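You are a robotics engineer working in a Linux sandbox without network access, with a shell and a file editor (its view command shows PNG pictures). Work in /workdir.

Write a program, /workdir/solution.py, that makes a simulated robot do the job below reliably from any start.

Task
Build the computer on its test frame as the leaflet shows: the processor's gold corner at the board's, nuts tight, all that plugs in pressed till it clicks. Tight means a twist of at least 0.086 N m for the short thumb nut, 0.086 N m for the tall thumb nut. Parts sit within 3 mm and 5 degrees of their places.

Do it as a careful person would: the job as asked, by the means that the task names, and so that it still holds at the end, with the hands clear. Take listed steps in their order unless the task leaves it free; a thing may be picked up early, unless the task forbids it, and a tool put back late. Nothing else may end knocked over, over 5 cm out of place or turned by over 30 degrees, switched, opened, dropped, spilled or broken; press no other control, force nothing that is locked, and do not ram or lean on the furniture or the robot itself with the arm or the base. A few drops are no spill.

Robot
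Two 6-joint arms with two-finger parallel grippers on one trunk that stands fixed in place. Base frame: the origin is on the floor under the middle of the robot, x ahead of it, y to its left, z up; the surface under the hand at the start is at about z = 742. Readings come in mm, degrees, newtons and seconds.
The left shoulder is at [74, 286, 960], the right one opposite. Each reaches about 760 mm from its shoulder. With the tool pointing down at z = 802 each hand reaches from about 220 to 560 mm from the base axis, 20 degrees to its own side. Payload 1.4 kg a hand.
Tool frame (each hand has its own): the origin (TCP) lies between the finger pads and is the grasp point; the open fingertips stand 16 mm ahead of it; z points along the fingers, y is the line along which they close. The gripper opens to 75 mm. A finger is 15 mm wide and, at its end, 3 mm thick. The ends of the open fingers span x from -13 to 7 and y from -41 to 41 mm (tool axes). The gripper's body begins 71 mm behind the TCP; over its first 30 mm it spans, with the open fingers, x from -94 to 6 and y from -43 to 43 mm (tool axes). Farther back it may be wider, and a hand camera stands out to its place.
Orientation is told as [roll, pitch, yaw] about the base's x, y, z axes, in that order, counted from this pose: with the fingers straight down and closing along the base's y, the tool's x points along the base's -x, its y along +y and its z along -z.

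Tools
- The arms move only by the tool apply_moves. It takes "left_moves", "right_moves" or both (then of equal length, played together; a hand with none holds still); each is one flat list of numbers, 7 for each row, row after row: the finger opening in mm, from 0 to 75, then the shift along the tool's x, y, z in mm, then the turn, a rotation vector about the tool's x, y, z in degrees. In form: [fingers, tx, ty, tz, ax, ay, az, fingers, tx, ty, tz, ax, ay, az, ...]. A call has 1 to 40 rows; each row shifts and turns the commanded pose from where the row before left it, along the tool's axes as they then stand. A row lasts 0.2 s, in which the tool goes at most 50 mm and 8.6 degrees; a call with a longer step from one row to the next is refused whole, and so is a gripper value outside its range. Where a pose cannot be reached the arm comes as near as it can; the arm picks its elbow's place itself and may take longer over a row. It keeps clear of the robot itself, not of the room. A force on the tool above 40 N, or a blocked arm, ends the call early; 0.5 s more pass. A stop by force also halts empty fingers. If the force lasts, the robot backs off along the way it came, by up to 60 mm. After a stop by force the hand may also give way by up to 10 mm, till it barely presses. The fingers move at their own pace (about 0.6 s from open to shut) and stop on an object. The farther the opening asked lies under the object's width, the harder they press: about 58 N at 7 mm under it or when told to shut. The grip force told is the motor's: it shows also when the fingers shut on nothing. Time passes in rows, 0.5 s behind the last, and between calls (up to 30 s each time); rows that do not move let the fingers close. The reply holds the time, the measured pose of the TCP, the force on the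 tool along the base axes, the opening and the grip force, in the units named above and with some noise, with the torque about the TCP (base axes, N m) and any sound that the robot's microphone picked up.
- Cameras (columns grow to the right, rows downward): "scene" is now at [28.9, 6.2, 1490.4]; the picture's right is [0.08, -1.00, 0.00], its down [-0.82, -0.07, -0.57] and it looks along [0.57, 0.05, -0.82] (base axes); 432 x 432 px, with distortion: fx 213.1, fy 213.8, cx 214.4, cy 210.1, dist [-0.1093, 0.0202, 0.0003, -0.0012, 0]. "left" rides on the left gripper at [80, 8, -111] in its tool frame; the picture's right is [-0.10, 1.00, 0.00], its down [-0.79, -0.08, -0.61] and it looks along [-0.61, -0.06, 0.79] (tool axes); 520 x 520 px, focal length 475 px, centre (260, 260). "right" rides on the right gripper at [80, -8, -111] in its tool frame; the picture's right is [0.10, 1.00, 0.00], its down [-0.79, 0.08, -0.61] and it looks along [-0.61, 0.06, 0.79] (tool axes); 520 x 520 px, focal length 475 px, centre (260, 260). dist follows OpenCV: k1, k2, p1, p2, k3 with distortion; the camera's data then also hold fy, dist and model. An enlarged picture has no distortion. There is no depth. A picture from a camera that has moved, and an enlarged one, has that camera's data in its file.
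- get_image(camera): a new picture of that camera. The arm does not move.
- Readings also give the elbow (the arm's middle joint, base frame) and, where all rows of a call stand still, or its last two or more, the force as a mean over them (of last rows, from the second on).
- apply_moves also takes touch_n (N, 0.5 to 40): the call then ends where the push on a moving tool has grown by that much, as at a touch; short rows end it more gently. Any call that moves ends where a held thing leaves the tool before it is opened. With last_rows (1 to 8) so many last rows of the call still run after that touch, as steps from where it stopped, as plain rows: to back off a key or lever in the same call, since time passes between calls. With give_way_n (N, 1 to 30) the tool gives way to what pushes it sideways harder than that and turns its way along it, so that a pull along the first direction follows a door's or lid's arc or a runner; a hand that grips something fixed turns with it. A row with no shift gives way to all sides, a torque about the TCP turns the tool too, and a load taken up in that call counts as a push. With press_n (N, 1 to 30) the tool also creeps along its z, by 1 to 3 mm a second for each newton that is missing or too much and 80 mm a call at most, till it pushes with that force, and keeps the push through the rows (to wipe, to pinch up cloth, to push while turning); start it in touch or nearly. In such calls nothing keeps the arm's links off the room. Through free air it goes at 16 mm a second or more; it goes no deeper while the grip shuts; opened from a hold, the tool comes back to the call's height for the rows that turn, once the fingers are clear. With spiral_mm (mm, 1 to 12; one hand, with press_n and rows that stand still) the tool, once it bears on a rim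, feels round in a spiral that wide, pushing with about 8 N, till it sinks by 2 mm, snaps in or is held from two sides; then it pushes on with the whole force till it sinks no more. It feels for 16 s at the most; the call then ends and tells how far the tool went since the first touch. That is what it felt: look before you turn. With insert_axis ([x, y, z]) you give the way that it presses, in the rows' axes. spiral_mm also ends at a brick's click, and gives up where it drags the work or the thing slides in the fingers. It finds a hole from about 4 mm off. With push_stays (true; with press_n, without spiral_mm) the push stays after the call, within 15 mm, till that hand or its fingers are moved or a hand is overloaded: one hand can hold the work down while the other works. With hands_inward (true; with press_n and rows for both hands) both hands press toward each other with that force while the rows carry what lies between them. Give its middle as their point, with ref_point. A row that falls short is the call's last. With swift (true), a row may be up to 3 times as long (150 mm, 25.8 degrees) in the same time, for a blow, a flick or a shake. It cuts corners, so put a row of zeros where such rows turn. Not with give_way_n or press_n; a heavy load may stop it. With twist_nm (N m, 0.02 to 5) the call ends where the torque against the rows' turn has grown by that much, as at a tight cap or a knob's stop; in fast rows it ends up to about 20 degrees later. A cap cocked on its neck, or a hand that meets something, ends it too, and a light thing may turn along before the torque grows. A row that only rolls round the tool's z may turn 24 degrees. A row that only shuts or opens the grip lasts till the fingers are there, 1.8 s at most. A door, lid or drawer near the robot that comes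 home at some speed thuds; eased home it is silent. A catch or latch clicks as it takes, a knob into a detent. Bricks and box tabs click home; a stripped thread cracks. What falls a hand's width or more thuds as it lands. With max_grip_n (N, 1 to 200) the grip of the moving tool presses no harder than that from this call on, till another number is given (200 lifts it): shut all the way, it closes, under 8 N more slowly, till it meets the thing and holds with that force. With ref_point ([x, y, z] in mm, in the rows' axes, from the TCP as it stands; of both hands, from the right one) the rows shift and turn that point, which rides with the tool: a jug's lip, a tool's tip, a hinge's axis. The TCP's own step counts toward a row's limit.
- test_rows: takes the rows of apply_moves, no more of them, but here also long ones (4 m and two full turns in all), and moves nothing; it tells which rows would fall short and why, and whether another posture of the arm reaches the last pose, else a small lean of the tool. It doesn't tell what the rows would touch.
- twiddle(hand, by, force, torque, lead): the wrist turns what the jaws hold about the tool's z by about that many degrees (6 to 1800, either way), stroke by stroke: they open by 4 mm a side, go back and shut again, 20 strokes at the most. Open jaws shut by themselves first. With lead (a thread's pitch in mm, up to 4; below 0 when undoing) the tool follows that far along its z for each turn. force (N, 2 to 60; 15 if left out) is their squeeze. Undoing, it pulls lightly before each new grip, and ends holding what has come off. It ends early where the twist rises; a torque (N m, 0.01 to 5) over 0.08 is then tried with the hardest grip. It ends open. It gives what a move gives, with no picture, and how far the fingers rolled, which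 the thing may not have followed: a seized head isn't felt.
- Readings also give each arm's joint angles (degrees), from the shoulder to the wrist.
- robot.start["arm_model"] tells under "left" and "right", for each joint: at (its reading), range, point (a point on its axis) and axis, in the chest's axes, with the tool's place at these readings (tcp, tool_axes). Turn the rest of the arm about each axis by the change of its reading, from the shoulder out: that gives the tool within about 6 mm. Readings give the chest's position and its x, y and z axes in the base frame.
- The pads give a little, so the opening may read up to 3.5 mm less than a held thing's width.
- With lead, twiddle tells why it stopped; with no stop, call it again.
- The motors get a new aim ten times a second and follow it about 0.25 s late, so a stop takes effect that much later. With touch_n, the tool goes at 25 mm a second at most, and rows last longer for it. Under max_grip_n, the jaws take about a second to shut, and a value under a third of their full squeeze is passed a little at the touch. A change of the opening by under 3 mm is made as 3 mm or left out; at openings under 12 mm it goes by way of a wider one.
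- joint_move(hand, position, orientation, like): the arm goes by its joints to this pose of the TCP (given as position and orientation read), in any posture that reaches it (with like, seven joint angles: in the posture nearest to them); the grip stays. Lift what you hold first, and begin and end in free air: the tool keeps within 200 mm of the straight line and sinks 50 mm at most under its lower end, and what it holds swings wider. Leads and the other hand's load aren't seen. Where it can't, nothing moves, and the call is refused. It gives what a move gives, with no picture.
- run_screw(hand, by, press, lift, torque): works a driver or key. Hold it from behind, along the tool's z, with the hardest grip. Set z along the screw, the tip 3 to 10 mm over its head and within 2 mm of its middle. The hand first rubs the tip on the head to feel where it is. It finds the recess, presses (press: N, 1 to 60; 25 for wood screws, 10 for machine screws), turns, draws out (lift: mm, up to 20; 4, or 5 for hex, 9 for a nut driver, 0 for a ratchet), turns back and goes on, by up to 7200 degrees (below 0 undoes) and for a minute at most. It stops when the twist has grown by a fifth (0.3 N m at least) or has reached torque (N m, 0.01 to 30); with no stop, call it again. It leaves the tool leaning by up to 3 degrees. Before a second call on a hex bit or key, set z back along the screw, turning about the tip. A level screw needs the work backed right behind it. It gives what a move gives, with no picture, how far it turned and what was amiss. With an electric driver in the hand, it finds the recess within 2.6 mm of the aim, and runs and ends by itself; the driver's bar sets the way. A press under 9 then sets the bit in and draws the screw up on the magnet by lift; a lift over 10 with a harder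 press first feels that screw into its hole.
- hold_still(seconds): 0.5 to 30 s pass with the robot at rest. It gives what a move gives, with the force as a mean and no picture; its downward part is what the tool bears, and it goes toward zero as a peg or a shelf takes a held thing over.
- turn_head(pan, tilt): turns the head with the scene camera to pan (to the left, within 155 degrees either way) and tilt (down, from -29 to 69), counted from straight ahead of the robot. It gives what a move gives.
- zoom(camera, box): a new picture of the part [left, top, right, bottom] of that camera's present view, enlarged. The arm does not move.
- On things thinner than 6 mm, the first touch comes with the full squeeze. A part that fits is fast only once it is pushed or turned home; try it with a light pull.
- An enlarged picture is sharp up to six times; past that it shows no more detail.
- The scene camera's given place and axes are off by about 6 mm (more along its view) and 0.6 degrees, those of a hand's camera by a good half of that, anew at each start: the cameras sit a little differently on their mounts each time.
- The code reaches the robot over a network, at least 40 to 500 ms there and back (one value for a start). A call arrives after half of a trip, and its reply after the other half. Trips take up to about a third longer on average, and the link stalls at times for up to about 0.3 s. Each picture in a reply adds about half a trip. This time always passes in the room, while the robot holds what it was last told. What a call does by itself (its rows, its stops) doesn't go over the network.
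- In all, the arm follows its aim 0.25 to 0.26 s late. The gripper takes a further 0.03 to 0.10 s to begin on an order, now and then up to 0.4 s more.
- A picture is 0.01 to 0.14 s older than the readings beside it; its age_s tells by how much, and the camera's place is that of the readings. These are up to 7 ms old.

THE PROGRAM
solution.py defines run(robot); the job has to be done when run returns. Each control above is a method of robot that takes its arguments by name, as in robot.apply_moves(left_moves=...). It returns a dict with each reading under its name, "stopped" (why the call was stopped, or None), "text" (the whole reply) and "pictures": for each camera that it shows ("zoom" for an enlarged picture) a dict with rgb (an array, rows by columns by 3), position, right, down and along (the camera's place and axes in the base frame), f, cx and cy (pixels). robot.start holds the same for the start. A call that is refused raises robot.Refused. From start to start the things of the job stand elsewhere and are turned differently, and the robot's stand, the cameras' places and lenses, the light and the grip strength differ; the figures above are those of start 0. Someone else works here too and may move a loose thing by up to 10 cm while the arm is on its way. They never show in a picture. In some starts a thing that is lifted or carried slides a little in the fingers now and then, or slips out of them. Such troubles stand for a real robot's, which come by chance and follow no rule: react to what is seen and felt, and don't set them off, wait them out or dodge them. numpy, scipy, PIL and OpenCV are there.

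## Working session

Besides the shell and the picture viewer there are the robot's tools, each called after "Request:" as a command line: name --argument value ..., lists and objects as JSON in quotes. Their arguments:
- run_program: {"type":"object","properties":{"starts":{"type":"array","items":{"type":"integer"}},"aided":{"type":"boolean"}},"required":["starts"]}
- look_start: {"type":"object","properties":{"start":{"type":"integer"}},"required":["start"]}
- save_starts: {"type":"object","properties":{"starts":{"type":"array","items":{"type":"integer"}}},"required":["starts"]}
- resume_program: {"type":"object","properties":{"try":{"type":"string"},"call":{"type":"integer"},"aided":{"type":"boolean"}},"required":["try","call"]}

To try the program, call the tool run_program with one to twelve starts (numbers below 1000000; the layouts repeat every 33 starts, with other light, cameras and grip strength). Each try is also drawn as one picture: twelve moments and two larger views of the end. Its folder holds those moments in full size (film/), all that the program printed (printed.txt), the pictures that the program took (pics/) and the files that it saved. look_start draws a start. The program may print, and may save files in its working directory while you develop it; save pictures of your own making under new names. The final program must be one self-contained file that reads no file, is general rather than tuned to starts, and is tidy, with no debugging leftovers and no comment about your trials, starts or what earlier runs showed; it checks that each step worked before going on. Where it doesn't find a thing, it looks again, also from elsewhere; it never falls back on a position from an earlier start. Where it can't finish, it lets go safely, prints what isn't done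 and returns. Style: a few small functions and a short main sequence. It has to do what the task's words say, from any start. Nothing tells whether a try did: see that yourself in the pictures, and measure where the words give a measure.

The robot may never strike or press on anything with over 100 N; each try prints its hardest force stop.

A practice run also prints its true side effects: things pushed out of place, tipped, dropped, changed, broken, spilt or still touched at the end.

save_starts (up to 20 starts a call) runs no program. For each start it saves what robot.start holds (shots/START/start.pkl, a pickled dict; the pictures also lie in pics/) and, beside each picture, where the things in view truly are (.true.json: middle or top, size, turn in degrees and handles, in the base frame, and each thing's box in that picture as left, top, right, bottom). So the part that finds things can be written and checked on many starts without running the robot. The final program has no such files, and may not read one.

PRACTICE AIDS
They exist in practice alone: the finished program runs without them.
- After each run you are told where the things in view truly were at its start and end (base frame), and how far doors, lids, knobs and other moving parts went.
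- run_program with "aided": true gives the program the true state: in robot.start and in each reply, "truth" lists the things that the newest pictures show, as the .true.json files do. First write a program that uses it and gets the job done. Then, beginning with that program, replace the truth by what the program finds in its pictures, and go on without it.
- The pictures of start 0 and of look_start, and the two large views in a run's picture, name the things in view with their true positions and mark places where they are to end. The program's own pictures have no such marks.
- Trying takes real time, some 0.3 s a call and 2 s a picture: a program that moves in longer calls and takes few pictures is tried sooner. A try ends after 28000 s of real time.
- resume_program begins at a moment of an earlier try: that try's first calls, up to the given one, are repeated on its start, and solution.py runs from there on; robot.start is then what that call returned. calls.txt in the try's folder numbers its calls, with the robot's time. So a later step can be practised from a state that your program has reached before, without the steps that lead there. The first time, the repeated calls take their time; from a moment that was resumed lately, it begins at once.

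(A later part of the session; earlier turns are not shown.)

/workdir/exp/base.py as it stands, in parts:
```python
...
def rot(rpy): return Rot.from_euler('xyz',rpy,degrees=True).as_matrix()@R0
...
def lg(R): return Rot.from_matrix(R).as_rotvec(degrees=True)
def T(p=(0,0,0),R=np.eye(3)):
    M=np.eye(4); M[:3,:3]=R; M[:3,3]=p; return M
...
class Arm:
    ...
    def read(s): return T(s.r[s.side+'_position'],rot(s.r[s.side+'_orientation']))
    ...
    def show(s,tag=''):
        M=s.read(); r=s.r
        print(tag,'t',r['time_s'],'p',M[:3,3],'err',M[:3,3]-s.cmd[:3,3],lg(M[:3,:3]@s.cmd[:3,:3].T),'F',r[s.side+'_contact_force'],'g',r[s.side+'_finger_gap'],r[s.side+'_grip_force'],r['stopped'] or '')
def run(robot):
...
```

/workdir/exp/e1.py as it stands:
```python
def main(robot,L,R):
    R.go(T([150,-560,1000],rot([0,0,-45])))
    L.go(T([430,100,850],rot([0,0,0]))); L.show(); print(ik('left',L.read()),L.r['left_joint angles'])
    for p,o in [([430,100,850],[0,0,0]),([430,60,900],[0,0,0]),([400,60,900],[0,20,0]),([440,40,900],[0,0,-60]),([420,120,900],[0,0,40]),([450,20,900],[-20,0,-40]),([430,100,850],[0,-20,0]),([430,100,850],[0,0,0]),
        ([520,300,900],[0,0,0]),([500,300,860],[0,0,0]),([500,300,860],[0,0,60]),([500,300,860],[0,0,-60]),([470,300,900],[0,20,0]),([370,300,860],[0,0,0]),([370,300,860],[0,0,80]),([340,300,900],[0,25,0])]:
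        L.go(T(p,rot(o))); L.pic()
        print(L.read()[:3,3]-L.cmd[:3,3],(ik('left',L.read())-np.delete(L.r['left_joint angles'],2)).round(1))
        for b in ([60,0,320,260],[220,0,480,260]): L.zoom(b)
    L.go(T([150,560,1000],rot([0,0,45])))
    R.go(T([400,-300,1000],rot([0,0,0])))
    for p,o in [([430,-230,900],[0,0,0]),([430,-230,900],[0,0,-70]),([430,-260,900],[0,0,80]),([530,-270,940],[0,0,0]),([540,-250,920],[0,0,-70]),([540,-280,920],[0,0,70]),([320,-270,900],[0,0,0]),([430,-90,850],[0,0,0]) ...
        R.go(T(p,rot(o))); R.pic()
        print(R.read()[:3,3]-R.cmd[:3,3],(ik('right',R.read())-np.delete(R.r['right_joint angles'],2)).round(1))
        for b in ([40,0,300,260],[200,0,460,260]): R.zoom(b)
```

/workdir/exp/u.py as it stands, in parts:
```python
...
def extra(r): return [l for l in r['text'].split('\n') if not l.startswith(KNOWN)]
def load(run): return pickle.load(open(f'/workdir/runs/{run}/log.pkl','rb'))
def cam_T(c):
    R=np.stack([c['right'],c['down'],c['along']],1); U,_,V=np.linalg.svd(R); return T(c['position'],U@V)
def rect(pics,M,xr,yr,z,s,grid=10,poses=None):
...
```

View /tmp/m.png

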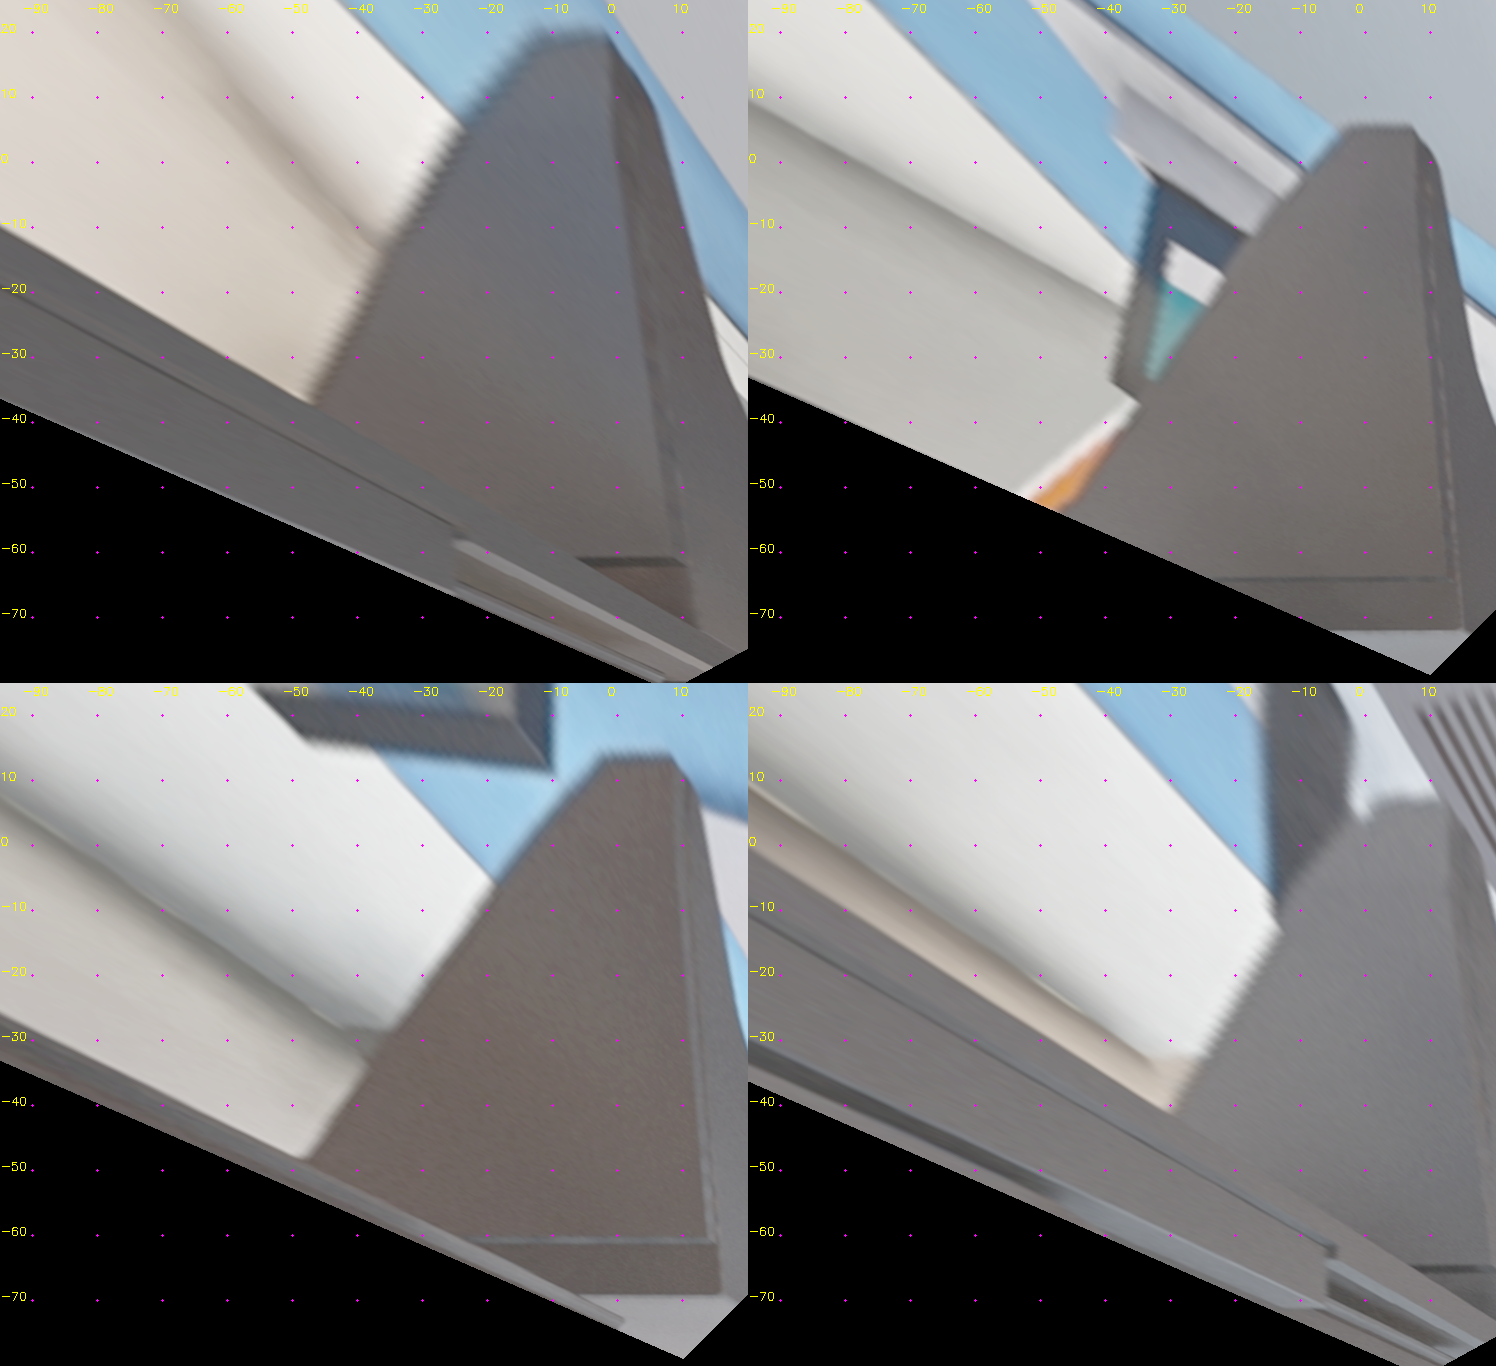

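```bash
mkdir -p /workdir/src && cd /workdir/src && cat > 10_geom.py <<'E'
"""Builds the computer on its test frame."""
import itertools

import cv2
import numpy as np
from scipy.spatial import ConvexHull
from scipy.spatial.transform import Rotation

# ---------------------------------------------------------------- poses (4 x 4, mm and degrees)

inv, norm = np.linalg.inv, np.linalg.norm
X, Y, Z = np.eye(3)


def shift(x=0., y=0., z=0.):
    pose = np.eye(4)
    pose[:3, 3] = x, y, z
    return pose


def turn(x=0., y=0., z=0.):
    pose = np.eye(4)
    pose[:3, :3] = cv2.Rodrigues(np.radians([x, y, z]))[0]
    return pose


def turn_of(pose):
    return Rotation.from_matrix(pose[:3, :3]).as_rotvec(degrees=True)


def yaw_of(pose):
    return np.degrees(np.arctan2(pose[1, 0], pose[0, 0]))


def tilt_of(pose):
    return np.degrees(np.arccos(np.clip(pose[2, 2], -1, 1)))


def apply(pose, points):
    return np.asarray(points, float) @ pose[:3, :3].T + pose[:3, 3]


def about(point, step):
    """The motion that turns by step[3:] about the point and shifts by step[:3]."""
    return shift(*(point + step[:3])) @ turn(*step[3:]) @ shift(*-point)


def step_to(a, b):
    """Shift and turn, in the outer axes, that lead from pose a to pose b."""
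    return np.r_[b[:3, 3] - a[:3, 3], turn_of(b @ inv(a))]


def unit(v):
    return v / np.maximum(norm(v, axis=-1, keepdims=True), 1e-9)


# ---------------------------------------------------------------- shapes, made of convex solids

class Solid:
    def __init__(self, points, colour):
        self.points, self.colour = np.array(points, float), np.array(colour, float)
        hull = ConvexHull(self.points)
        self.planes = np.unique(hull.equations.round(5) + 0., axis=0)
        normal = hull.equations[:, :3]
        edges = [(np.delete(hull.simplices[f], k), normal[[f, g]]) for f, row in enumerate(hull.neighbors)
                 for k, g in enumerate(row) if f < g and normal[f] @ normal[g] < .9999]
        self.edges, self.faces = map(np.array, zip(*edges))

    def moved(self, pose):
        return Solid(apply(pose, self.points), self.colour)


def block(x0, x1, y0, y1, z0, z1, colour):
    return [Solid(list(itertools.product((x0, x1), (y0, y1), (z0, z1))), colour)]


def box(x, y, width, depth, z0, z1, colour):
    return block(x - width / 2, x + width / 2, y - depth / 2, y + depth / 2, z0, z1, colour)


def rod(x, y, width, z0, z1, colour, top=None, sides=16):
    a = np.arange(sides) * 2 * np.pi / sides
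    return [Solid([(x + d / 2 * np.cos(t), y + d / 2 * np.sin(t), z)
                   for d, z in ((width, z0), (top or width, z1)) for t in a], colour)]


def slot(x, y, width, depth, z0, z1, wall, colour):
    return sum((box(x + s * (width - wall) / 2, y, wall, depth, z0, z1, colour)
                + box(x, y + s * (depth - wall) / 2, width - 2 * wall, wall, z0, z1, colour) for s in (-1, 1)), [])


def plate(outline, z0, z1, colour):
    return [Solid([(x, y, z) for z in (z0, z1) for x, y in outline], colour)]


def placed(pose, solids):
    return [solid.moved(pose) for solid in solids]
E
cat > 30_vision.py <<'E'


# ---------------------------------------------------------------- seeing: shapes fitted to the edges in pictures

class View:
    """A picture with its camera's pose."""

    def __init__(self, picture, pose=None):
        u, _, v = np.linalg.svd(np.stack([picture[k] for k in ('right', 'down', 'along')], 1))
        self.told = shift(*picture['position'])
        self.told[:3, :3] = u @ v
        self.pose = self.told if pose is None else pose
        self.f, self.centre = picture['f'], np.array([picture['cx'], picture['cy']]) + PIXEL
        self.rgb = cv2.GaussianBlur(np.float32(picture['rgb']), (0, 0), .7)
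        self.size = len(self.rgb)

    def project(self, points):
        p = (points - self.pose[:3, 3]) @ self.pose[:3, :3]
        return self.centre + self.f * p[..., :2] / np.maximum(p[..., 2:], 1.), p[..., 2]

    def rays(self, pixels):
        flat = (np.asarray(pixels) - self.centre) / self.f
        return np.concatenate([flat, np.ones_like(flat[..., :1])], -1) @ self.pose[:3, :3].T

    def on_level(self, pixels, z):
        rays = self.rays(pixels)
        return self.pose[:3, 3] + rays * (z - self.pose[2, 3]) / rays[..., 2:]

    def shows(self, pixels, margin=2):
        return ((pixels > margin) & (pixels < self.size - 1 - margin)).all(-1)


PIXEL = -.5


def read_at(image, pixels):
    return cv2.remap(image, np.float32(pixels), None, cv2.INTER_LINEAR, borderMode=cv2.BORDER_REPLICATE)


def cast(view, scene, pixels):
    """Depth, number of the body and colour that the scene, a list of (solids, pose), shows at these pixels."""
    rays = view.rays(pixels)
    nearness, owner, colour = np.zeros(len(rays)), np.full(len(rays), -1), np.zeros((len(rays), 3))
    for number, (solids, pose) in enumerate(scene):
        eye, local = apply(inv(pose), view.pose[:3, 3]), rays @ pose[:3, :3]
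        for solid in solids:
            corners, depth = view.project(apply(pose, solid.points))
            chosen = np.arange(len(rays) if depth.max() > 1 else 0)
            if depth.min() > 1:
                chosen = np.flatnonzero(((pixels >= corners.min(0)) & (pixels <= corners.max(0))).all(1))
            side = solid.planes[:, :3] @ eye + solid.planes[:, 3] + 1e-9
            if not len(chosen) or side.max() < 0:
                continue
            w = -(solid.planes[:, :3] / side[:, None]) @ local[chosen].T
            front = w[side > 0]
            hit = front.min(0) > np.maximum(w[side < 0].max(0), nearness[chosen])
            up = (solid.planes[side > 0, :3] @ pose[2, :3])[front[:, hit].argmin(0)]
            chosen = chosen[hit]
            nearness[chosen], owner[chosen] = front[:, hit].min(0), number
            colour[chosen] = solid.colour * (.7 + .3 * up[:, None])
    return 1 / np.maximum(nearness, 1e-5), owner, colour


def outline(view, bodies, others=(), spacing=5.):
    """Points on the bodies' visible edges, with each edge's normal in the picture and the colours on both sides."""
    ends, who = [], []
    for number, (solids, pose) in enumerate(bodies):
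        eye = apply(inv(pose), view.pose[:3, 3])
        for solid in solids:
            edge = solid.points[solid.edges]
            front = (solid.faces * (eye - edge[:, :1])).sum(2) > 0
            sharp = (solid.faces[:, 0] * solid.faces[:, 1]).sum(1) < .7
            keep = (front[:, 0] != front[:, 1]) | (front[:, 0] & sharp)
            ends.append(apply(pose, edge[keep]))
            who += [number] * keep.sum()
    ends, who = np.concatenate(ends), np.array(who)
    depth = np.maximum(view.project(ends)[1].mean(1), 60)
    count = np.cumsum(norm(ends[:, 1] - ends[:, 0], axis=1) * view.f / depth / spacing)
    marks = np.arange(.5, count[-1])
    index = np.searchsorted(count, marks)
    part = 1 - (count[index] - marks) / np.diff(count, prepend=0)[index]
    along = ends[index, 1] - ends[index, 0]
    points = ends[index, 0] + part[:, None] * along
    pixels, depth = view.project(points)
    tangent = view.project(points + .1 * unit(along))[0] - pixels
    keep = view.shows(pixels) & (depth > 20) & (norm(tangent, axis=1) > .03 * view.f / np.maximum(depth, 20))
    points, pixels, depth, who = points[keep], pixels[keep], depth[keep], who[index][keep]
    normals = unit(tangent[keep])[:, ::-1] * [1, -1]
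    far, owner, colour = (v.reshape(2, len(points), *v.shape[1:]) for v in cast(
        view, list(bodies) + list(others), np.concatenate([pixels - 1.2 * normals, pixels + 1.2 * normals])))
    slack = 1 + 6 * depth / view.f
    hidden = (far < depth - 3 * slack).any(0) | ((owner != who) & (owner >= 0) & (far < depth - slack)).any(0)
    keep = ~hidden & ((owner == who) & (abs(far - depth) < 3 * slack)).any(0) & (norm(colour[1] - colour[0], axis=1) > 8)
    known = (owner >= 0).all(0)
    return points[keep], normals[keep], colour[:, keep], known[keep]


def edge_evidence(view, pixels, normals, colours, known, reach):
    """Along each normal, the offsets of the picture's edges and how well each suits the expected colours."""
    offsets = np.arange(-reach - 2., reach + 3)
    strip = read_at(view.rgb, pixels[:, None] + offsets[:, None] * normals[:, None])
    change = (strip[:, 2:] - strip[:, :-2]) / (12 + (strip[:, 2:] + strip[:, :-2]).mean(2, keepdims=True) * .06)
    expected = unit(colours[1] - colours[0])[:, None]
    size, fitting = norm(change, axis=2), (change * expected).sum(2)
    strength = np.where(known[:, None], np.maximum(.7 * fitting + .3 * size, .25 * size), size)
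    before, here, after = strength[:, :-2], strength[:, 1:-1], strength[:, 2:]
    peak = (here > before) & (here >= after)
    fine = .5 * (after - before) / np.maximum(2 * here - before - after, 1e-6)
    return offsets[2:-2] + peak * fine, peak * here ** 2 / (here ** 2 + .5)


def slopes(view, points, normals, pivot):
    """How far each edge moves in the picture per mm of shift and per degree of turn about the pivot."""
    pixels, depth = view.project(points)
    push = np.c_[view.f * normals, -((pixels - view.centre) * normals).sum(1)] / depth[:, None] @ view.pose[:3, :3].T
    return np.c_[push, np.radians(np.cross(points - pivot, push))]


def fit(views, bodies, others, pivot, spread, reaches=(8, 4, 3), start=None, spacing=5.):
    """The motion about the pivot that lays the bodies on their edges, its information matrix and the edges' support.

    The spread tells how far, in mm and degrees or as a covariance, the bodies may be off."""
    prior = inv(spread if np.ndim(spread) == 2 else np.diag(np.square(spread)))
    total = np.zeros(6) if start is None else np.array(start, float)
    information, support = prior, np.zeros(0)
    for reach in reaches:
        motion, found = about(pivot, total), []
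        for view, rest in zip(views, others):
            points, normals, colours, known = outline(view, [(s, motion @ p) for s, p in bodies], rest, spacing)
            if len(points):
                found.append((slopes(view, points, normals, pivot + total[:3]),
                              *edge_evidence(view, view.project(points)[0], normals, colours, known, reach)))
        if not found:
            break
        slope, offsets, quality = map(np.concatenate, zip(*found))
        step, rows = np.zeros(6), np.arange(len(slope))
        for width in np.geomspace(reach * .7, max(1., reach / 5), 8):
            weight = quality / (1 + ((offsets - (slope @ step)[:, None]) / width) ** 2) ** 2
            best = weight.argmax(1)
            support = weight[rows, best]
            weighted = slope.T * support / (width ** 2 * max(2, len(rows) / 80))
            information = weighted @ slope + prior
            step = np.linalg.solve(information, weighted @ offsets[rows, best] - prior @ total)
        total = np.r_[total[:3] + step[:3], turn_of(turn(*step[3:]) @ turn(*total[3:]))]
    return total, information, support


def orientation_field(view, blur):
    """Per pixel, the doubled angle of the edge there as a vector that is the longer the clearer the edge."""
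    gx, gy = (cv2.Sobel(view.rgb, cv2.CV_32F, *d) / (48 + .24 * view.rgb.mean(2, keepdims=True)) for d in ((1, 0), (0, 1)))
    xx, yy, xy = (gx * gx).sum(2), (gy * gy).sum(2), (gx * gy).sum(2)
    return cv2.GaussianBlur(np.dstack([xx - yy, 2 * xy]) / (xx + yy + 1)[..., None], (0, 0), blur)


def colour_match(seen, expected):
    """From 0 to 1, how well colours agree when light and shade are allowed for."""
    seen, expected = np.log(seen + 25), np.log(expected + 25)
    gap = seen - expected
    level = gap.mean(-1)
    return np.exp(-((gap - level[..., None]) ** 2).sum(-1) / .12 - level ** 2 / .5)
E
cd /workdir; python3 - <<'E'
import sys; sys.path.insert(0,'/workdir/exp')
from u import *
log=load('009_start2')
for i in (3,4,19,20):
    c=list(log[i]['r']['pictures'].values())[0]; print(log[i]['args'],{k:v for k,v in c.items() if k!='rgb'},c['rgb'].shape)
def g(i): return cv2.resize(list(log[i]['r']['pictures'].values())[0]['rgb'][::-1,::-1,::-1],(500,500))
im=np.vstack([np.hstack([g(i) for i in r]) for r in ((4,13,16),(149,157,161))])
cv2.imwrite('/tmp/m.png',(255*(im/255)**.6).astype(np.uint8))
E
```

```text
{'camera': 'left'} {'position': array([336.2,  77.5, 977.9]), 'right': array([0.58, 0.81, 0.01]), 'down': array([ 0.54, -0.4 ,  0.74]), 'along': array([ 0.61, -0.43, -0.67]), 'f': 474.7, 'cx': 260.0, 'cy': 260.0, 'age_s': 0.031} (520, 520, 3)
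{'camera': 'left', 'box': [130.0, 100.0, 390.0, 360.0]} {'position': array([336.2,  77.5, 977.9]), 'right': array([0.58, 0.81, 0.01]), 'down': array([ 0.54, -0.4 ,  0.74]), 'along': array([ 0.61, -0.43, -0.67]), 'f': 949.5, 'cx': 260.0, 'cy': 320.0, 'age_s': 0.022} (520, 520, 3)
{'camera': 'left'} {'position': array([392.5, 413.2, 998.8]), 'right': array([ 0.97,  0.25, -0.  ]), 'down': array([ 0.2 , -0.76,  0.61]), 'along': array([ 0.15, -0.59, -0.79]), 'f': 474.7, 'cx': 260.0, 'cy': 260.0, 'age_s': 0.018} (520, 520, 3)
{'camera': 'left', 'box': [130.0, 20.0, 390.0, 280.0]} {'position': array([392.5, 413.2, 998.8]), 'right': array([ 0.97,  0.25, -0.  ]), 'down': array([ 0.2 , -0.76,  0.61]), 'along': array([ 0.15, -0.59, -0.79]), 'f': 949.5, 'cx': 260.0, 'cy': 480.0, 'age_s': 0.031} (520, 520, 3)
```

View /tmp/m.png

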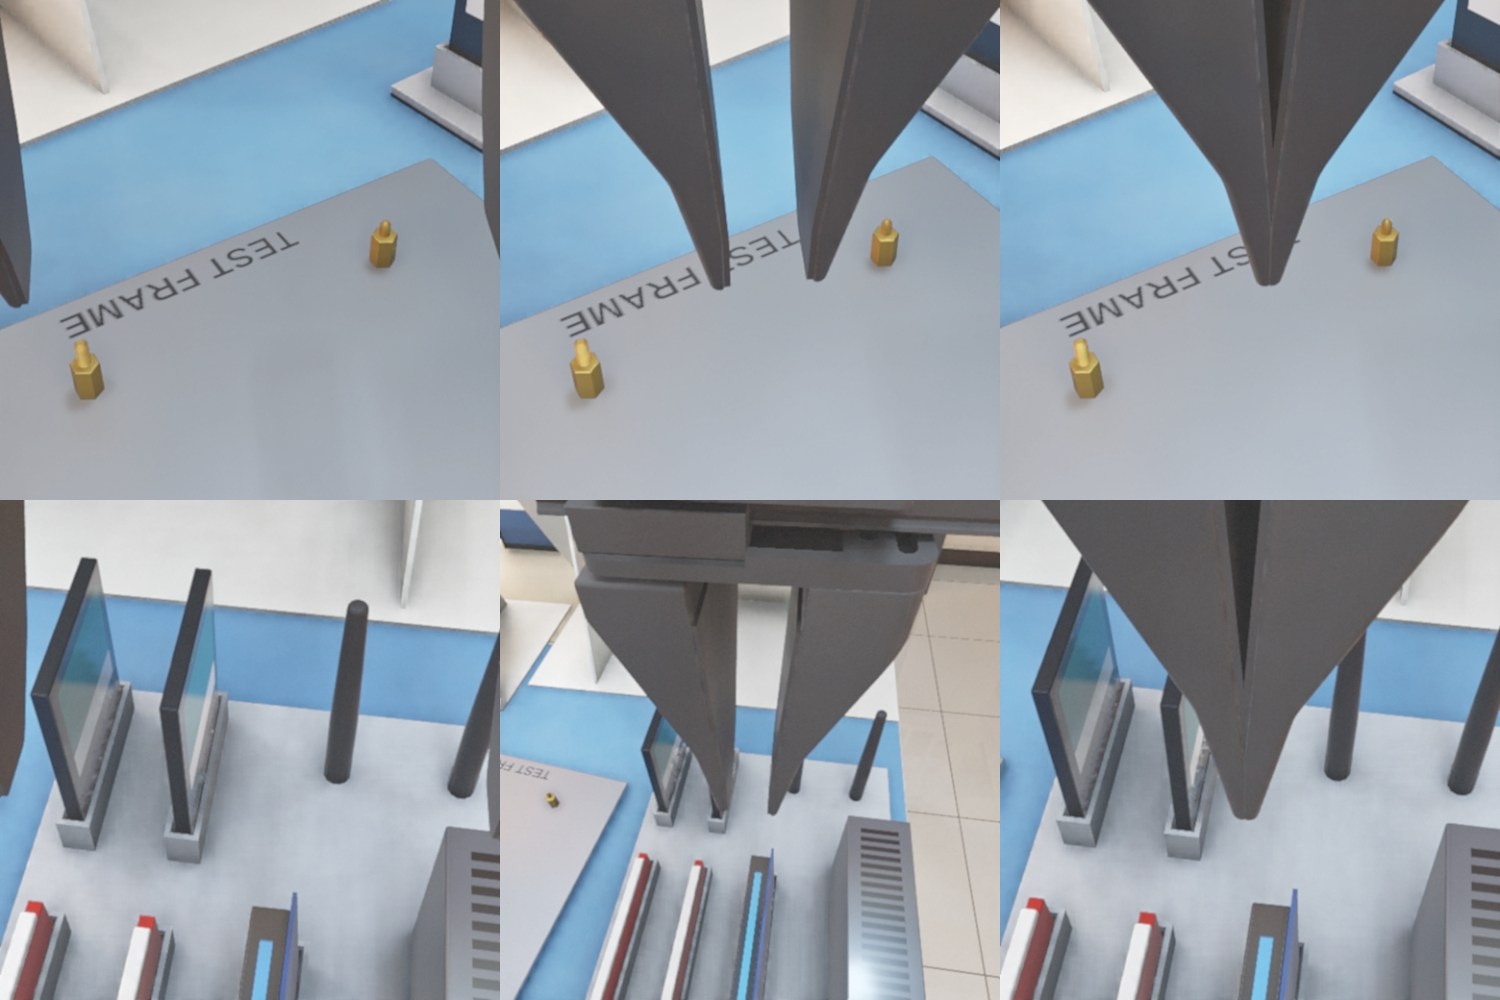

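```bash
cd /workdir && python3 - <<'E'
import sys; sys.path.insert(0,'/workdir/exp')
from u import *
for s in range(8):
    st=pickle.load(open(f'shots/{s}/start.pkl','rb'))
    for side in ('left','right'):
        c=st['pictures'][side]; M=inv(T(st[side+'_position'],rot(st[side+'_orientation'])))@cam_T(c)
        print(s,side,M[:3,3],lg(M[:3,:3]),c['f'],c['cx'],c['rgb'].shape,end=' | ')
    c=st['pictures']['scene']; print(c['rgb'].shape,c['f'])
for run in ('009_start2','008_start0'):
  for side in ('left','right'):
    A=[]
    for e in load(run):
        if e['name']=='get_image' and side in e['r']['pictures']:
            s=e['state'];M=inv(T(s[side+'_position'],rot(s[side+'_orientation'])))@cam_T(e['r']['pictures'][side]); A.append(np.r_[M[:3,3],lg(M[:3,:3])])
    A=np.array(A); print(run,side,A.mean(0),A.std(0))
E
cat runs/009_start2/pics/000_left.json
```

```text
0 left [  80.05    7.92 -111.12] [-28.49 -31.51  91.79] 474.7 260.0 (520, 520, 3) | 0 right [  80.09   -8.11 -111.93] [-30.65 -27.81  81.1 ] 474.7 260.0 (520, 520, 3) | (432, 432, 3) 213.1
1 left [  80.85    7.82 -111.47] [-28.5  -31.49  91.78] 474.7 260.0 (520, 520, 3) | 1 right [  80.57   -7.75 -111.81] [-30.66 -27.82  81.12] 474.7 260.0 (520, 520, 3) | (432, 432, 3) 200.7
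2 left [  79.76    8.08 -111.57] [-28.48 -31.41  91.83] 474.7 260.0 (520, 520, 3) | 2 right [  80.19   -7.95 -112.04] [-30.59 -27.81  81.12] 474.7 260.0 (520, 520, 3) | (432, 432, 3) 204.8
3 left [  80.85    8.32 -111.32] [-28.48 -31.29  91.69] 474.7 260.0 (520, 520, 3) | 3 right [  80.14   -7.69 -112.03] [-30.51 -27.63  81.  ] 474.7 260.0 (520, 520, 3) | (432, 432, 3) 247.7
4 left [  80.29    7.18 -111.38] [-28.47 -31.32  91.82] 474.7 260.0 (520, 520, 3) | 4 right [  81.     -7.89 -111.82] [-30.65 -27.76  81.11] 474.7 260.0 (520, 520, 3) | (432, 432, 3) 263.3
5 left [  80.42    8.06 -111.39] [-28.52 -31.31  91.67] 474.7 260.0 (520, 520, 3) | 5 right [  80.16   -8.15 -111.51] [-30.69 -27.64  81.  ] 474.7 260.0 (520, 520, 3) | (432, 432, 3) 215.0
6 left [  79.86    7.94 -111.58] [-28.48 -31.41  91.88] 474.7 260.0 (520, 520, 3) | 6 right [  80.34   -8.57 -112.06] [-30.61 -27.76  81.17] 474.7 260.0 (520, 520, 3) | (432, 432, 3) 228.7
7 left [  80.6     8.31 -111.44] [-28.36 -31.44  91.76] 474.7 260.0 (520, 520, 3) | 7 right [  80.     -7.52 -112.1 ] [-30.49 -27.8   81.1 ] 474.7 260.0 (520, 520, 3) | (432, 432, 3) 201.7
009_start2 left [  80.04    8.1  -111.31  -28.45  -31.38   91.82] [0.4  0.54 0.34 0.07 0.16 0.13]
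009_start2 right [  80.32   -8.19 -111.85  -30.55  -27.76   81.11] [0.6  0.3  0.23 0.06 0.09 0.09]
008_start0 left [  80.03    8.14 -111.29  -28.52  -31.47   91.77] [0.57 0.27 0.46 0.17 0.13 0.07]
008_start0 right [  80.39   -8.15 -111.62  -30.56  -27.74   81.11] [0.36 0.24 0.18 0.08 0.05 0.03]
{"position": [221.1, 402.9, 1070.3], "right": [0.0935, 0.9956, 0.0123], "down": [0.788, -0.0816, 0.6102], "along": [0.6086, -0.0473, -0.7921], "f": 474.7, "cx": 260.0, "cy": 260.0, "age_s": 0.027}
```

```bash
cd /workdir && cat > exp/v.py <<'E'
# offline helpers on top of the src files
import sys,pickle,glob,time,json,os
sys.path.insert(0,'/workdir/exp')
for _f in sorted(glob.glob('/workdir/src/[1-8]*.py')): exec(compile(open(_f).read(),_f,'exec'))
np.set_printoptions(precision=2,suppress=True,linewidth=200)
def load(run): return pickle.load(open(f'/workdir/runs/{run}/log.pkl','rb'))
def start(s): return pickle.load(open(f'/workdir/shots/{s}/start.pkl','rb'))
def pose_rpy(p,o):
    M=shift(*p); M[:3,:3]=Rotation.from_euler('xyz',o,degrees=True).as_matrix()@np.diag([-1.,1,-1]); return M
def logviews(run):
    out=[]
    for i,e in enumerate(load(run)):
        if e['name'] in('get_image','zoom') and e['args']['camera']!='scene':
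            v=View(list(e['r']['pictures'].values())[0]); v.side=e['args']['camera']; s=e['state']; v.raw=list(e['r']['pictures'].values())[0]['rgb']
            v.gap=s[v.side+'_finger_gap']; v.q=np.array(s[v.side+'_joint angles'])[[0,1,3,4,5,6]]; v.i=i; v.zoomed=e['name']=='zoom'; v.run=run
            v.key=(run,out[-1].key[1] if v.zoomed else i); out.append(v)
    return out
def synth(v,scene,step=1):
    u=np.stack(np.meshgrid(np.arange(0,v.size,step),np.arange(0,v.size,step)),-1).astype(float)
    return cast(v,scene,u.reshape(-1,2))[2].reshape(u.shape[0],-1,3).clip(0,255).astype(np.uint8)
def draw(v,bodies,others=(),k=2,flip=True,crop=None,gamma=.75,spacing=4,size=None):
    im=getattr(v,'raw',v.rgb); im=(255*(np.float32(im)/255)**gamma).astype(np.uint8)[...,::-1]
    p=v.project(outline(v,bodies,others,spacing)[0])[0] if bodies else np.zeros((0,2))
    x0,y0,w=0,0,v.size
    if crop is not None:
        c,w=crop; x0,y0=[int(np.clip(a-w/2,0,v.size-w)) for a in c]
    if size: k=size/w
    im=cv2.resize(np.ascontiguousarray(im[y0:y0+w,x0:x0+w]),(int(round(w*k)),)*2,interpolation=cv2.INTER_CUBIC)
    for q in (p-[x0,y0]+.5)*k-.5: cv2.circle(im,tuple(int(a*16) for a in q),12,(255,0,255),-1,cv2.LINE_AA,4)
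    return np.ascontiguousarray(im[::-1,::-1]) if flip else im
def sheet(ims,cols,path='/tmp/m.png'):
    ims=list(ims)
    while len(ims)%cols: ims.append(ims[0]*0)
    cv2.imwrite(path,np.vstack([np.hstack(ims[i:i+cols]) for i in range(0,len(ims),cols)]))
class Light:
    def __init__(s,points,colour): s.points=np.array(points,float); s.colour=colour
    def moved(s,pose): return Light(apply(pose,s.points),s.colour)
def light(build,*a):
    global Solid
    keep,Solid=Solid,Light
    try: return build(*a)
    finally: Solid=keep
def adjust(build,P,sig,views,bodies_of,group_of,group_pose,group_sig,reaches=(6,4,3,3),others_of=lambda v:[],spacing=5):
    """build(P)->dict name->solids; bodies_of(v)->[(name,pose)] in the group frame; v.pose = group_pose[g] @ v.base"""
    names=[k for k in P if sig(k)>0]; P0=dict(P); P=dict(P); G=sorted(set(map(group_of,views))); n=len(names); tot={g:np.zeros(6) for g in G}
    for reach in reaches:
        M=build(P); pts={k:np.concatenate([s.points for s in m]) for k,m in M.items()}
        D={k:np.zeros(p.shape+(n,)) for k,p in pts.items()}; E={}
        for j,nm in enumerate(names):
            for k,m in light(build,{**P,nm:P[nm]+.01}).items(): D[k][...,j]=(np.concatenate([s.points for s in m])-pts[k])/.01
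        for k,m in M.items(): E[k]=np.concatenate([s.edges+o for s,o in zip(m,np.cumsum([0]+[len(s.points) for s in m]))])
        data=[]
        for v in views:
            g=group_of(v); v.pose=group_pose[g]@v.base; bl=bodies_of(v)
            for bi,(k,pose) in enumerate(bl):
                p,nr,col,kn=outline(v,[(M[k],pose)],[(M[a],b) for j,(a,b) in enumerate(bl) if j!=bi]+others_of(v),spacing)
                if len(p)<3: continue
                l=apply(inv(pose),p); A,B=pts[k][E[k][:,0]],pts[k][E[k][:,1]]; d=B-A
                t=(((l[:,None]-A)*d).sum(2)/(d*d).sum(1)).clip(0,1); e=norm(A+t[...,None]*d-l[:,None],axis=2).argmin(1); t=t[np.arange(len(e)),e][:,None,None]
                dp=(1-t)*D[k][E[k][e,0]]+t*D[k][E[k][e,1]]
                s=slopes(v,p,nr,v.pose[:3,3]); off,q=edge_evidence(v,v.project(p)[0],nr,col,kn,reach)
                data.append((G.index(g),np.c_[np.einsum('ni,nij->nj',s[:,:3]@pose[:3,:3],dp),-s],off,q))
        x=np.zeros(n+6*len(G)); pr=np.r_[[1/sig(k)**2 for k in names],np.tile(1/np.square(group_sig),len(G))]; x0=np.r_[[P[k]-P0[k] for k in names],np.concatenate([tot[g] for g in G])]
        for width in np.geomspace(reach*.6,1,5):
            H=np.diag(pr); b=-pr*x0; sup=[]
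            for gi,J,off,q in data:
                ix=np.r_[:n,n+6*gi:n+6*gi+6]; w=q/(1+((off-(J@x[ix])[:,None])/width)**2)**2; be=w.argmax(1); r=np.arange(len(be)); w=w[r,be]
                W=J.T*w/(width**2*max(2,len(w)/80)); H[np.ix_(ix,ix)]+=W@J; b[ix]+=W@off[r,be]; sup.append(w)
            x=np.linalg.solve(H,b)
        for j,k in enumerate(names): P[k]+=x[j]
        done=set()
        for v in views:
            g=group_of(v)
            if g in done: continue
            done.add(g); i=G.index(g); s=x[n+6*i:n+6*i+6]; group_pose[g]=about(v.pose[:3,3],s)@group_pose[g]; tot[g]+=s
        print('support %.3f'%np.concatenate(sup).mean(),end=' ')
    for v in views: v.pose=group_pose[group_of(v)]@v.base
    sd=np.sqrt(np.diag(inv(H))[:n]); print('\n'+' '.join('%s=%.2f(%.2f)'%(k,P[k],s) for k,s in zip(names,sd)))
    return P,tot
E
cat > /tmp/a.py <<'E'
exec(open('/workdir/exp/v.py').read())
MOUNT={'left':shift(80.05,8.1,-111.3)@turn(-28.48,-31.42,91.8),'right':shift(80.35,-8.15,-111.75)@turn(-30.56,-27.75,81.11)}
views=[]
for s in range(20):
    st=start(s)
    for side in('left','right'):
        v=View(st['pictures'][side]); v.raw=st['pictures'][side]['rgb']; v.side=side; v.gap=st[side+'_finger_gap']; v.g=(s,side); views.append(v)
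for run,s in(('009_start2',2),('008_start0',0),('010_start4',4)):
    for v in logviews(run):
        if v.gap<70 or (not v.zoomed and v.i%5==0): v.g=(s,v.side); views.append(v)
for v in views: v.base=MOUNT[v.side]
D=(60,57,56)
P=dict(z0=14,f0=4,b0=-7,i0=0,o0=2,z1=-8,f1=5,b1=-22,i1=.6,o1=7,z2=-50,f2=7,b2=-52,i2=1.8,o2=26,z3=-66,f3=8,b3=-64,i3=2.3,o3=28)
def build(P):
    L=[[(x,y,P[f'z{k}']) for x in(P[f'f{k}'],P[f'b{k}']) for y in(P[f'i{k}'],P[f'o{k}'])] for k in range(4)]
    f=[Solid(L[k]+L[k+1],D) for k in range(3)]
    return dict(a=f,b=placed(np.diag([1,-1,1,1.]),f))
bo=lambda v:[('a',shift(0,v.gap/2,0)),('b',shift(0,-v.gap/2,0))]
body=[(block(-94,9,-60,60,-100,-69,D),np.eye(4))]
gp={v.g:np.eye(4) for v in views}
M=build(P)
for v in views:
    v.pose=v.base
pickle.dump(0,open('/tmp/x','wb'))
sel=[v for v in views if v.g[0]==2 and not v.zoomed][:12]
print(len(views),[(v.side,v.gap) for v in sel])
sheet([draw(v,[(M[k],p) for k,p in bo(v)],body,k=1) for v in [sel[i] for i in(0,1,2,3,4,5)]],3)
E
python3 /tmp/a.py
```

```text
Traceback (most recent call last):
  File "/tmp/a.py", line 25, in <module>
    sel=[v for v in views if v.g[0]==2 and not v.zoomed][:12]
                                               ^^^^^^^^
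AttributeError: 'View' object has no attribute 'zoomed'
```

View /tmp/m.png

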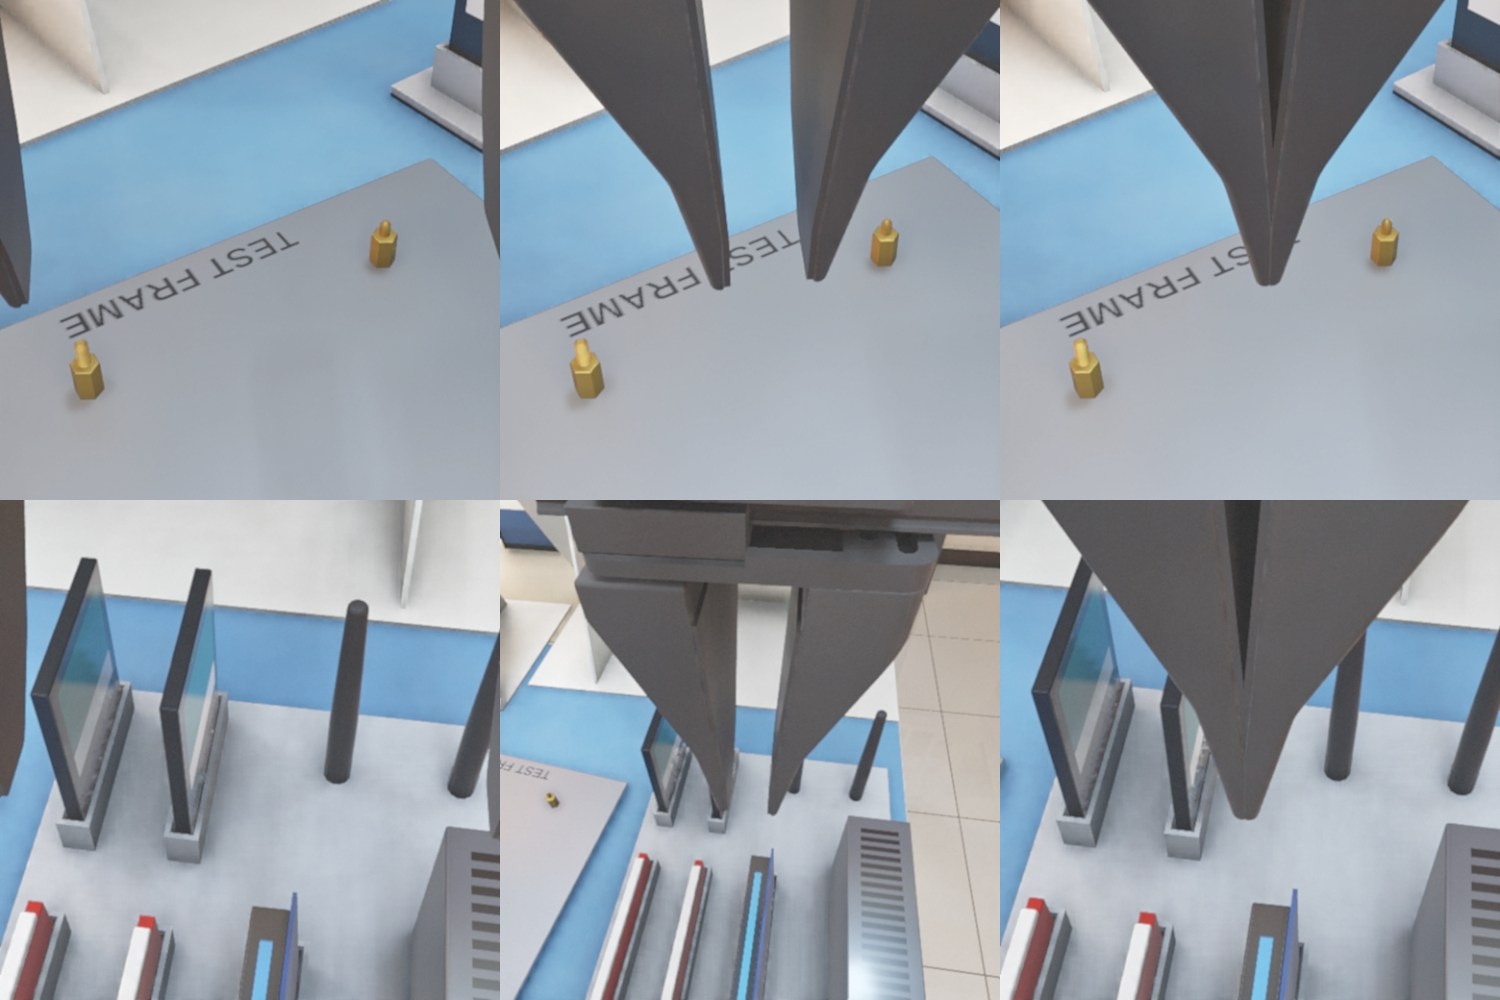

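```bash
cd /workdir && rm -f /tmp/m.png && python3 - <<'E'
s=open('/tmp/a.py').read()
s=s[:s.index('M=build(P)')].replace('D=(60,57,56)','D=(9,9,9)')
s+='''
P,tot=adjust(build,P,lambda k:0.01,views,bo,lambda v:v.g,gp,[3,3,3,.35,.35,.35],reaches=(20,12),others_of=lambda v:body,spacing=8)
P,tot2=adjust(build,P,lambda k:1 if k[0]=='i' else 3,views,bo,lambda v:v.g,gp,[3,3,3,.35,.35,.35],reaches=(12,8,5,3),others_of=lambda v:body,spacing=8)
A=np.array([tot[g]+tot2[g] for g in tot]); print(A.mean(0),A.std(0))
M=build(P); pickle.dump((P,gp),open('/tmp/fing.pkl','wb'))
sel=[v for v in views if v.g[0]==2 and v.gap<70]
sheet([draw(v,[(M[k],p) for k,p in bo(v)],body,k=1) for v in [views[3],views[8],sel[2],sel[5],sel[7],sel[12]]],3)
'''
open('/tmp/a.py','w').write(s)
E
time python3 /tmp/a.py
```

```text
support 0.227 support 0.280 
z0=14.00(0.01) f0=4.00(0.01) b0=-7.00(0.01) i0=0.02(0.01) o0=2.00(0.01) z1=-8.00(0.01) f1=5.00(0.01) b1=-22.00(0.01) i1=0.58(0.01) o1=7.00(0.01) z2=-50.00(0.01) f2=7.00(0.01) b2=-52.00(0.01) i2=1.79(0.01) o2=26.00(0.01) z3=-66.00(0.01) f3=8.00(0.01) b3=-64.00(0.01) i3=2.30(0.01) o3=28.00(0.01)
support 0.437 support 0.494 support 0.572 support 0.590 
z0=11.88(0.47) f0=7.14(0.46) b0=-4.50(0.47) i0=0.00(0.03) o0=2.87(0.04) z1=-8.53(0.48) f1=5.13(0.45) b1=-22.00(0.46) i1=0.35(0.02) o1=7.56(0.06) z2=-52.56(0.52) f2=7.81(0.46) b2=-64.28(0.73) i2=3.88(0.12) o2=22.80(0.12) z3=-65.08(0.81) f3=7.14(1.26) b3=-64.00(3.00) i3=2.77(0.19) o3=28.21(0.73)
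[ 1.32  0.37 -1.19  0.02 -0.23 -0.02] [2.77 1.42 3.46 0.24 0.15 0.12]
real	0m2.439s
user	0m2.295s
sys	0m0.551s
```

View /tmp/m.png

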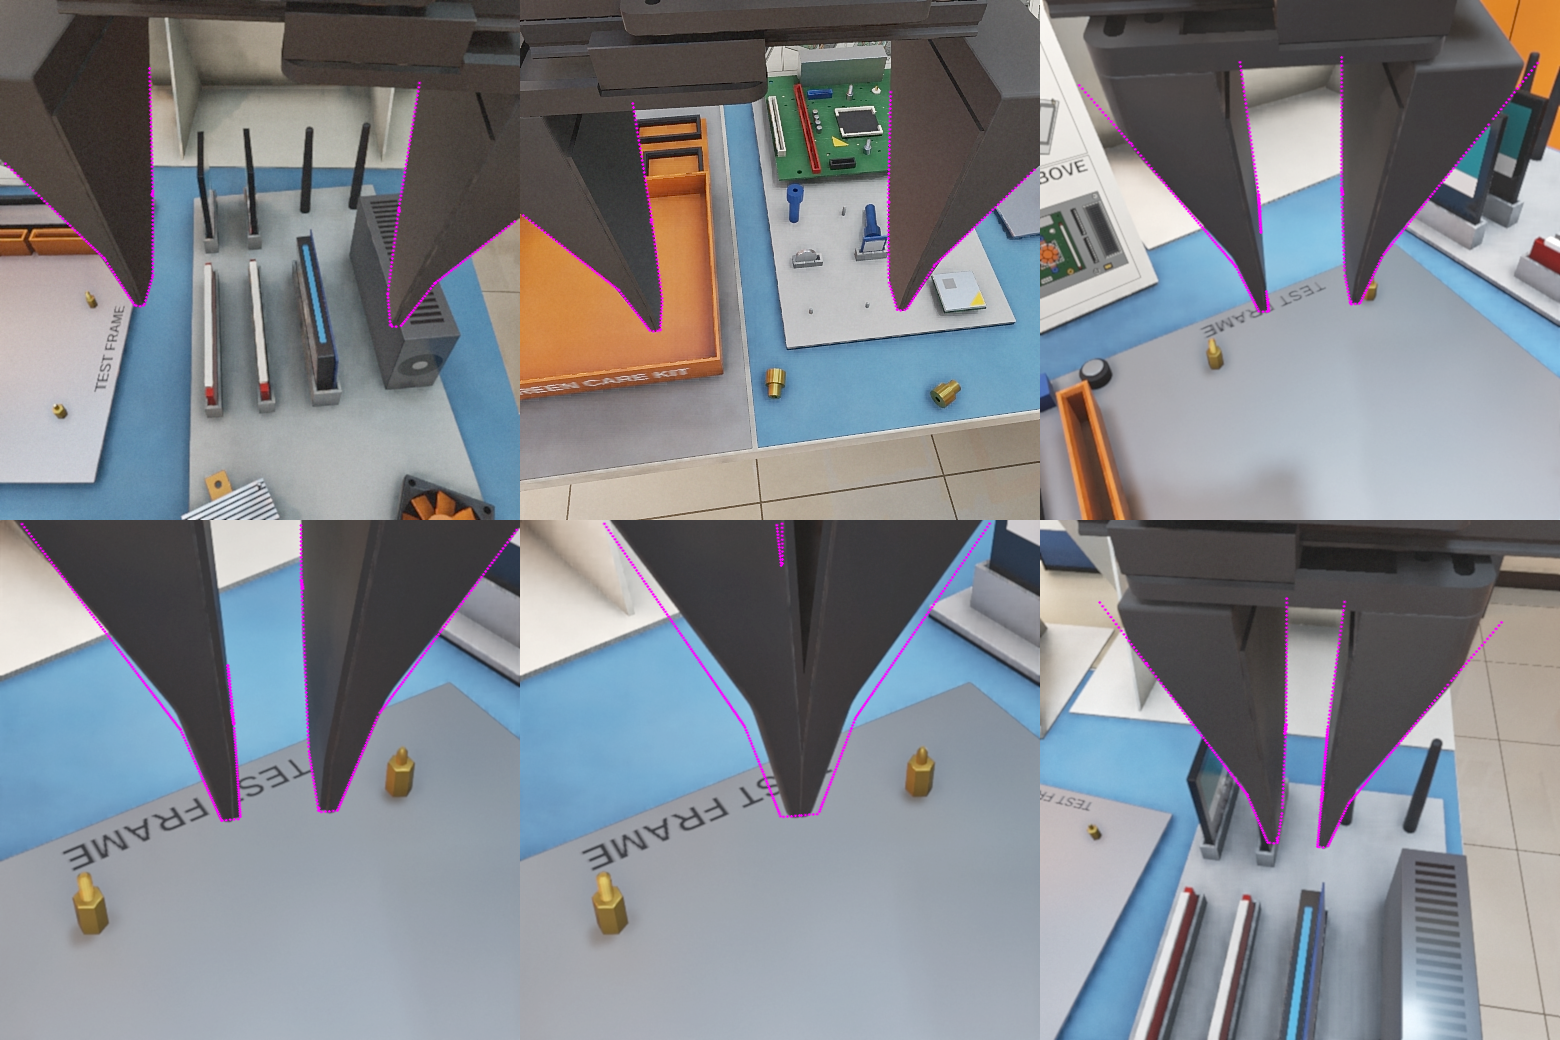

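```bash
cd /workdir && rm -f /tmp/m.png && python3 - <<'E'
s=open('/tmp/a.py').read()
s=s[:s.index('P,tot=adjust')].replace("v.gap<70 or","5<v.gap<70 or")
s+='''
P=dict(z0=13,f0=6,b0=-5.8,i0=0,o0=2.8,z1=-9,f1=5,b1=-22,i1=.4,o1=7,z2=-50,f2=6.5,b2=-60,i2=2.5,o2=22.5,z3=-66,f3=7,b3=-70,i3=3,o3=24)
P,tot=adjust(build,P,lambda k:1 if k[0]=='i' else 3,views,bo,lambda v:v.g,gp,[3,3,3,.35,.35,.35],reaches=(20,16,12,8,6,4,3,3,3,3),others_of=lambda v:body,spacing=5)
A=np.array([tot[g] for g in tot]); print(A.mean(0),A.std(0)); print(A[::2].mean(0),A[1::2].mean(0)); print(A[:10])
M=build(P); pickle.dump((P,gp),open('/tmp/fing.pkl','wb'))
sel=[v for v in views if v.g[0]==2 and v.gap<70]
sheet([draw(v,[(M[k],p) for k,p in bo(v)],body,k=1) for v in [sel[3],sel[5],sel[11]]],3)
'''
open('/tmp/a.py','w').write(s)
E
time python3 /tmp/a.py
```

```text
support 0.467 support 0.602 support 0.630 support 0.645 support 0.654 support 0.663 support 0.671 support 0.675 support 0.680 support 0.686 
z0=13.66(0.47) f0=5.98(0.45) b0=-6.02(0.46) i0=0.07(0.02) o0=2.94(0.03) z1=-11.67(0.47) f1=5.60(0.45) b1=-27.27(0.46) i1=0.63(0.02) o1=7.64(0.04) z2=-51.03(0.49) f2=6.41(0.45) b2=-65.55(0.71) i2=3.92(0.12) o2=23.25(0.08) z3=-64.70(2.82) f3=11.17(1.05) b3=-70.00(3.00) i3=3.29(0.22) o3=22.68(0.18)
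[ 0.16  0.42  0.04 -0.   -0.06  0.03] [2.63 1.46 3.46 0.21 0.16 0.1 ]
[ 1.21  0.49 -0.3   0.11 -0.04  0.01] [-0.89  0.36  0.39 -0.12 -0.09  0.04]
[[ 3.58  1.68 -6.77  0.1  -0.33  0.1 ]
 [ 1.35  2.01 -4.86 -0.5  -0.27  0.09]
 [ 0.21 -2.78 -0.62  0.12 -0.28  0.03]
 [ 0.14  1.98  0.8  -0.29  0.1   0.08]
 [ 2.05  2.41  2.35 -0.04  0.04  0.08]
 [-3.25  0.41  2.47 -0.04 -0.2  -0.03]
 [-4.11  1.39  5.67  0.18  0.14 -0.14]
 [-1.1   0.62  1.   -0.26  0.01  0.34]
 [ 2.51 -0.14 -4.63  0.07 -0.17  0.05]
 [-0.71  0.64  1.08 -0.24 -0.18  0.2 ]]
real	0m4.159s
user	0m3.822s
sys	0m0.642s
```

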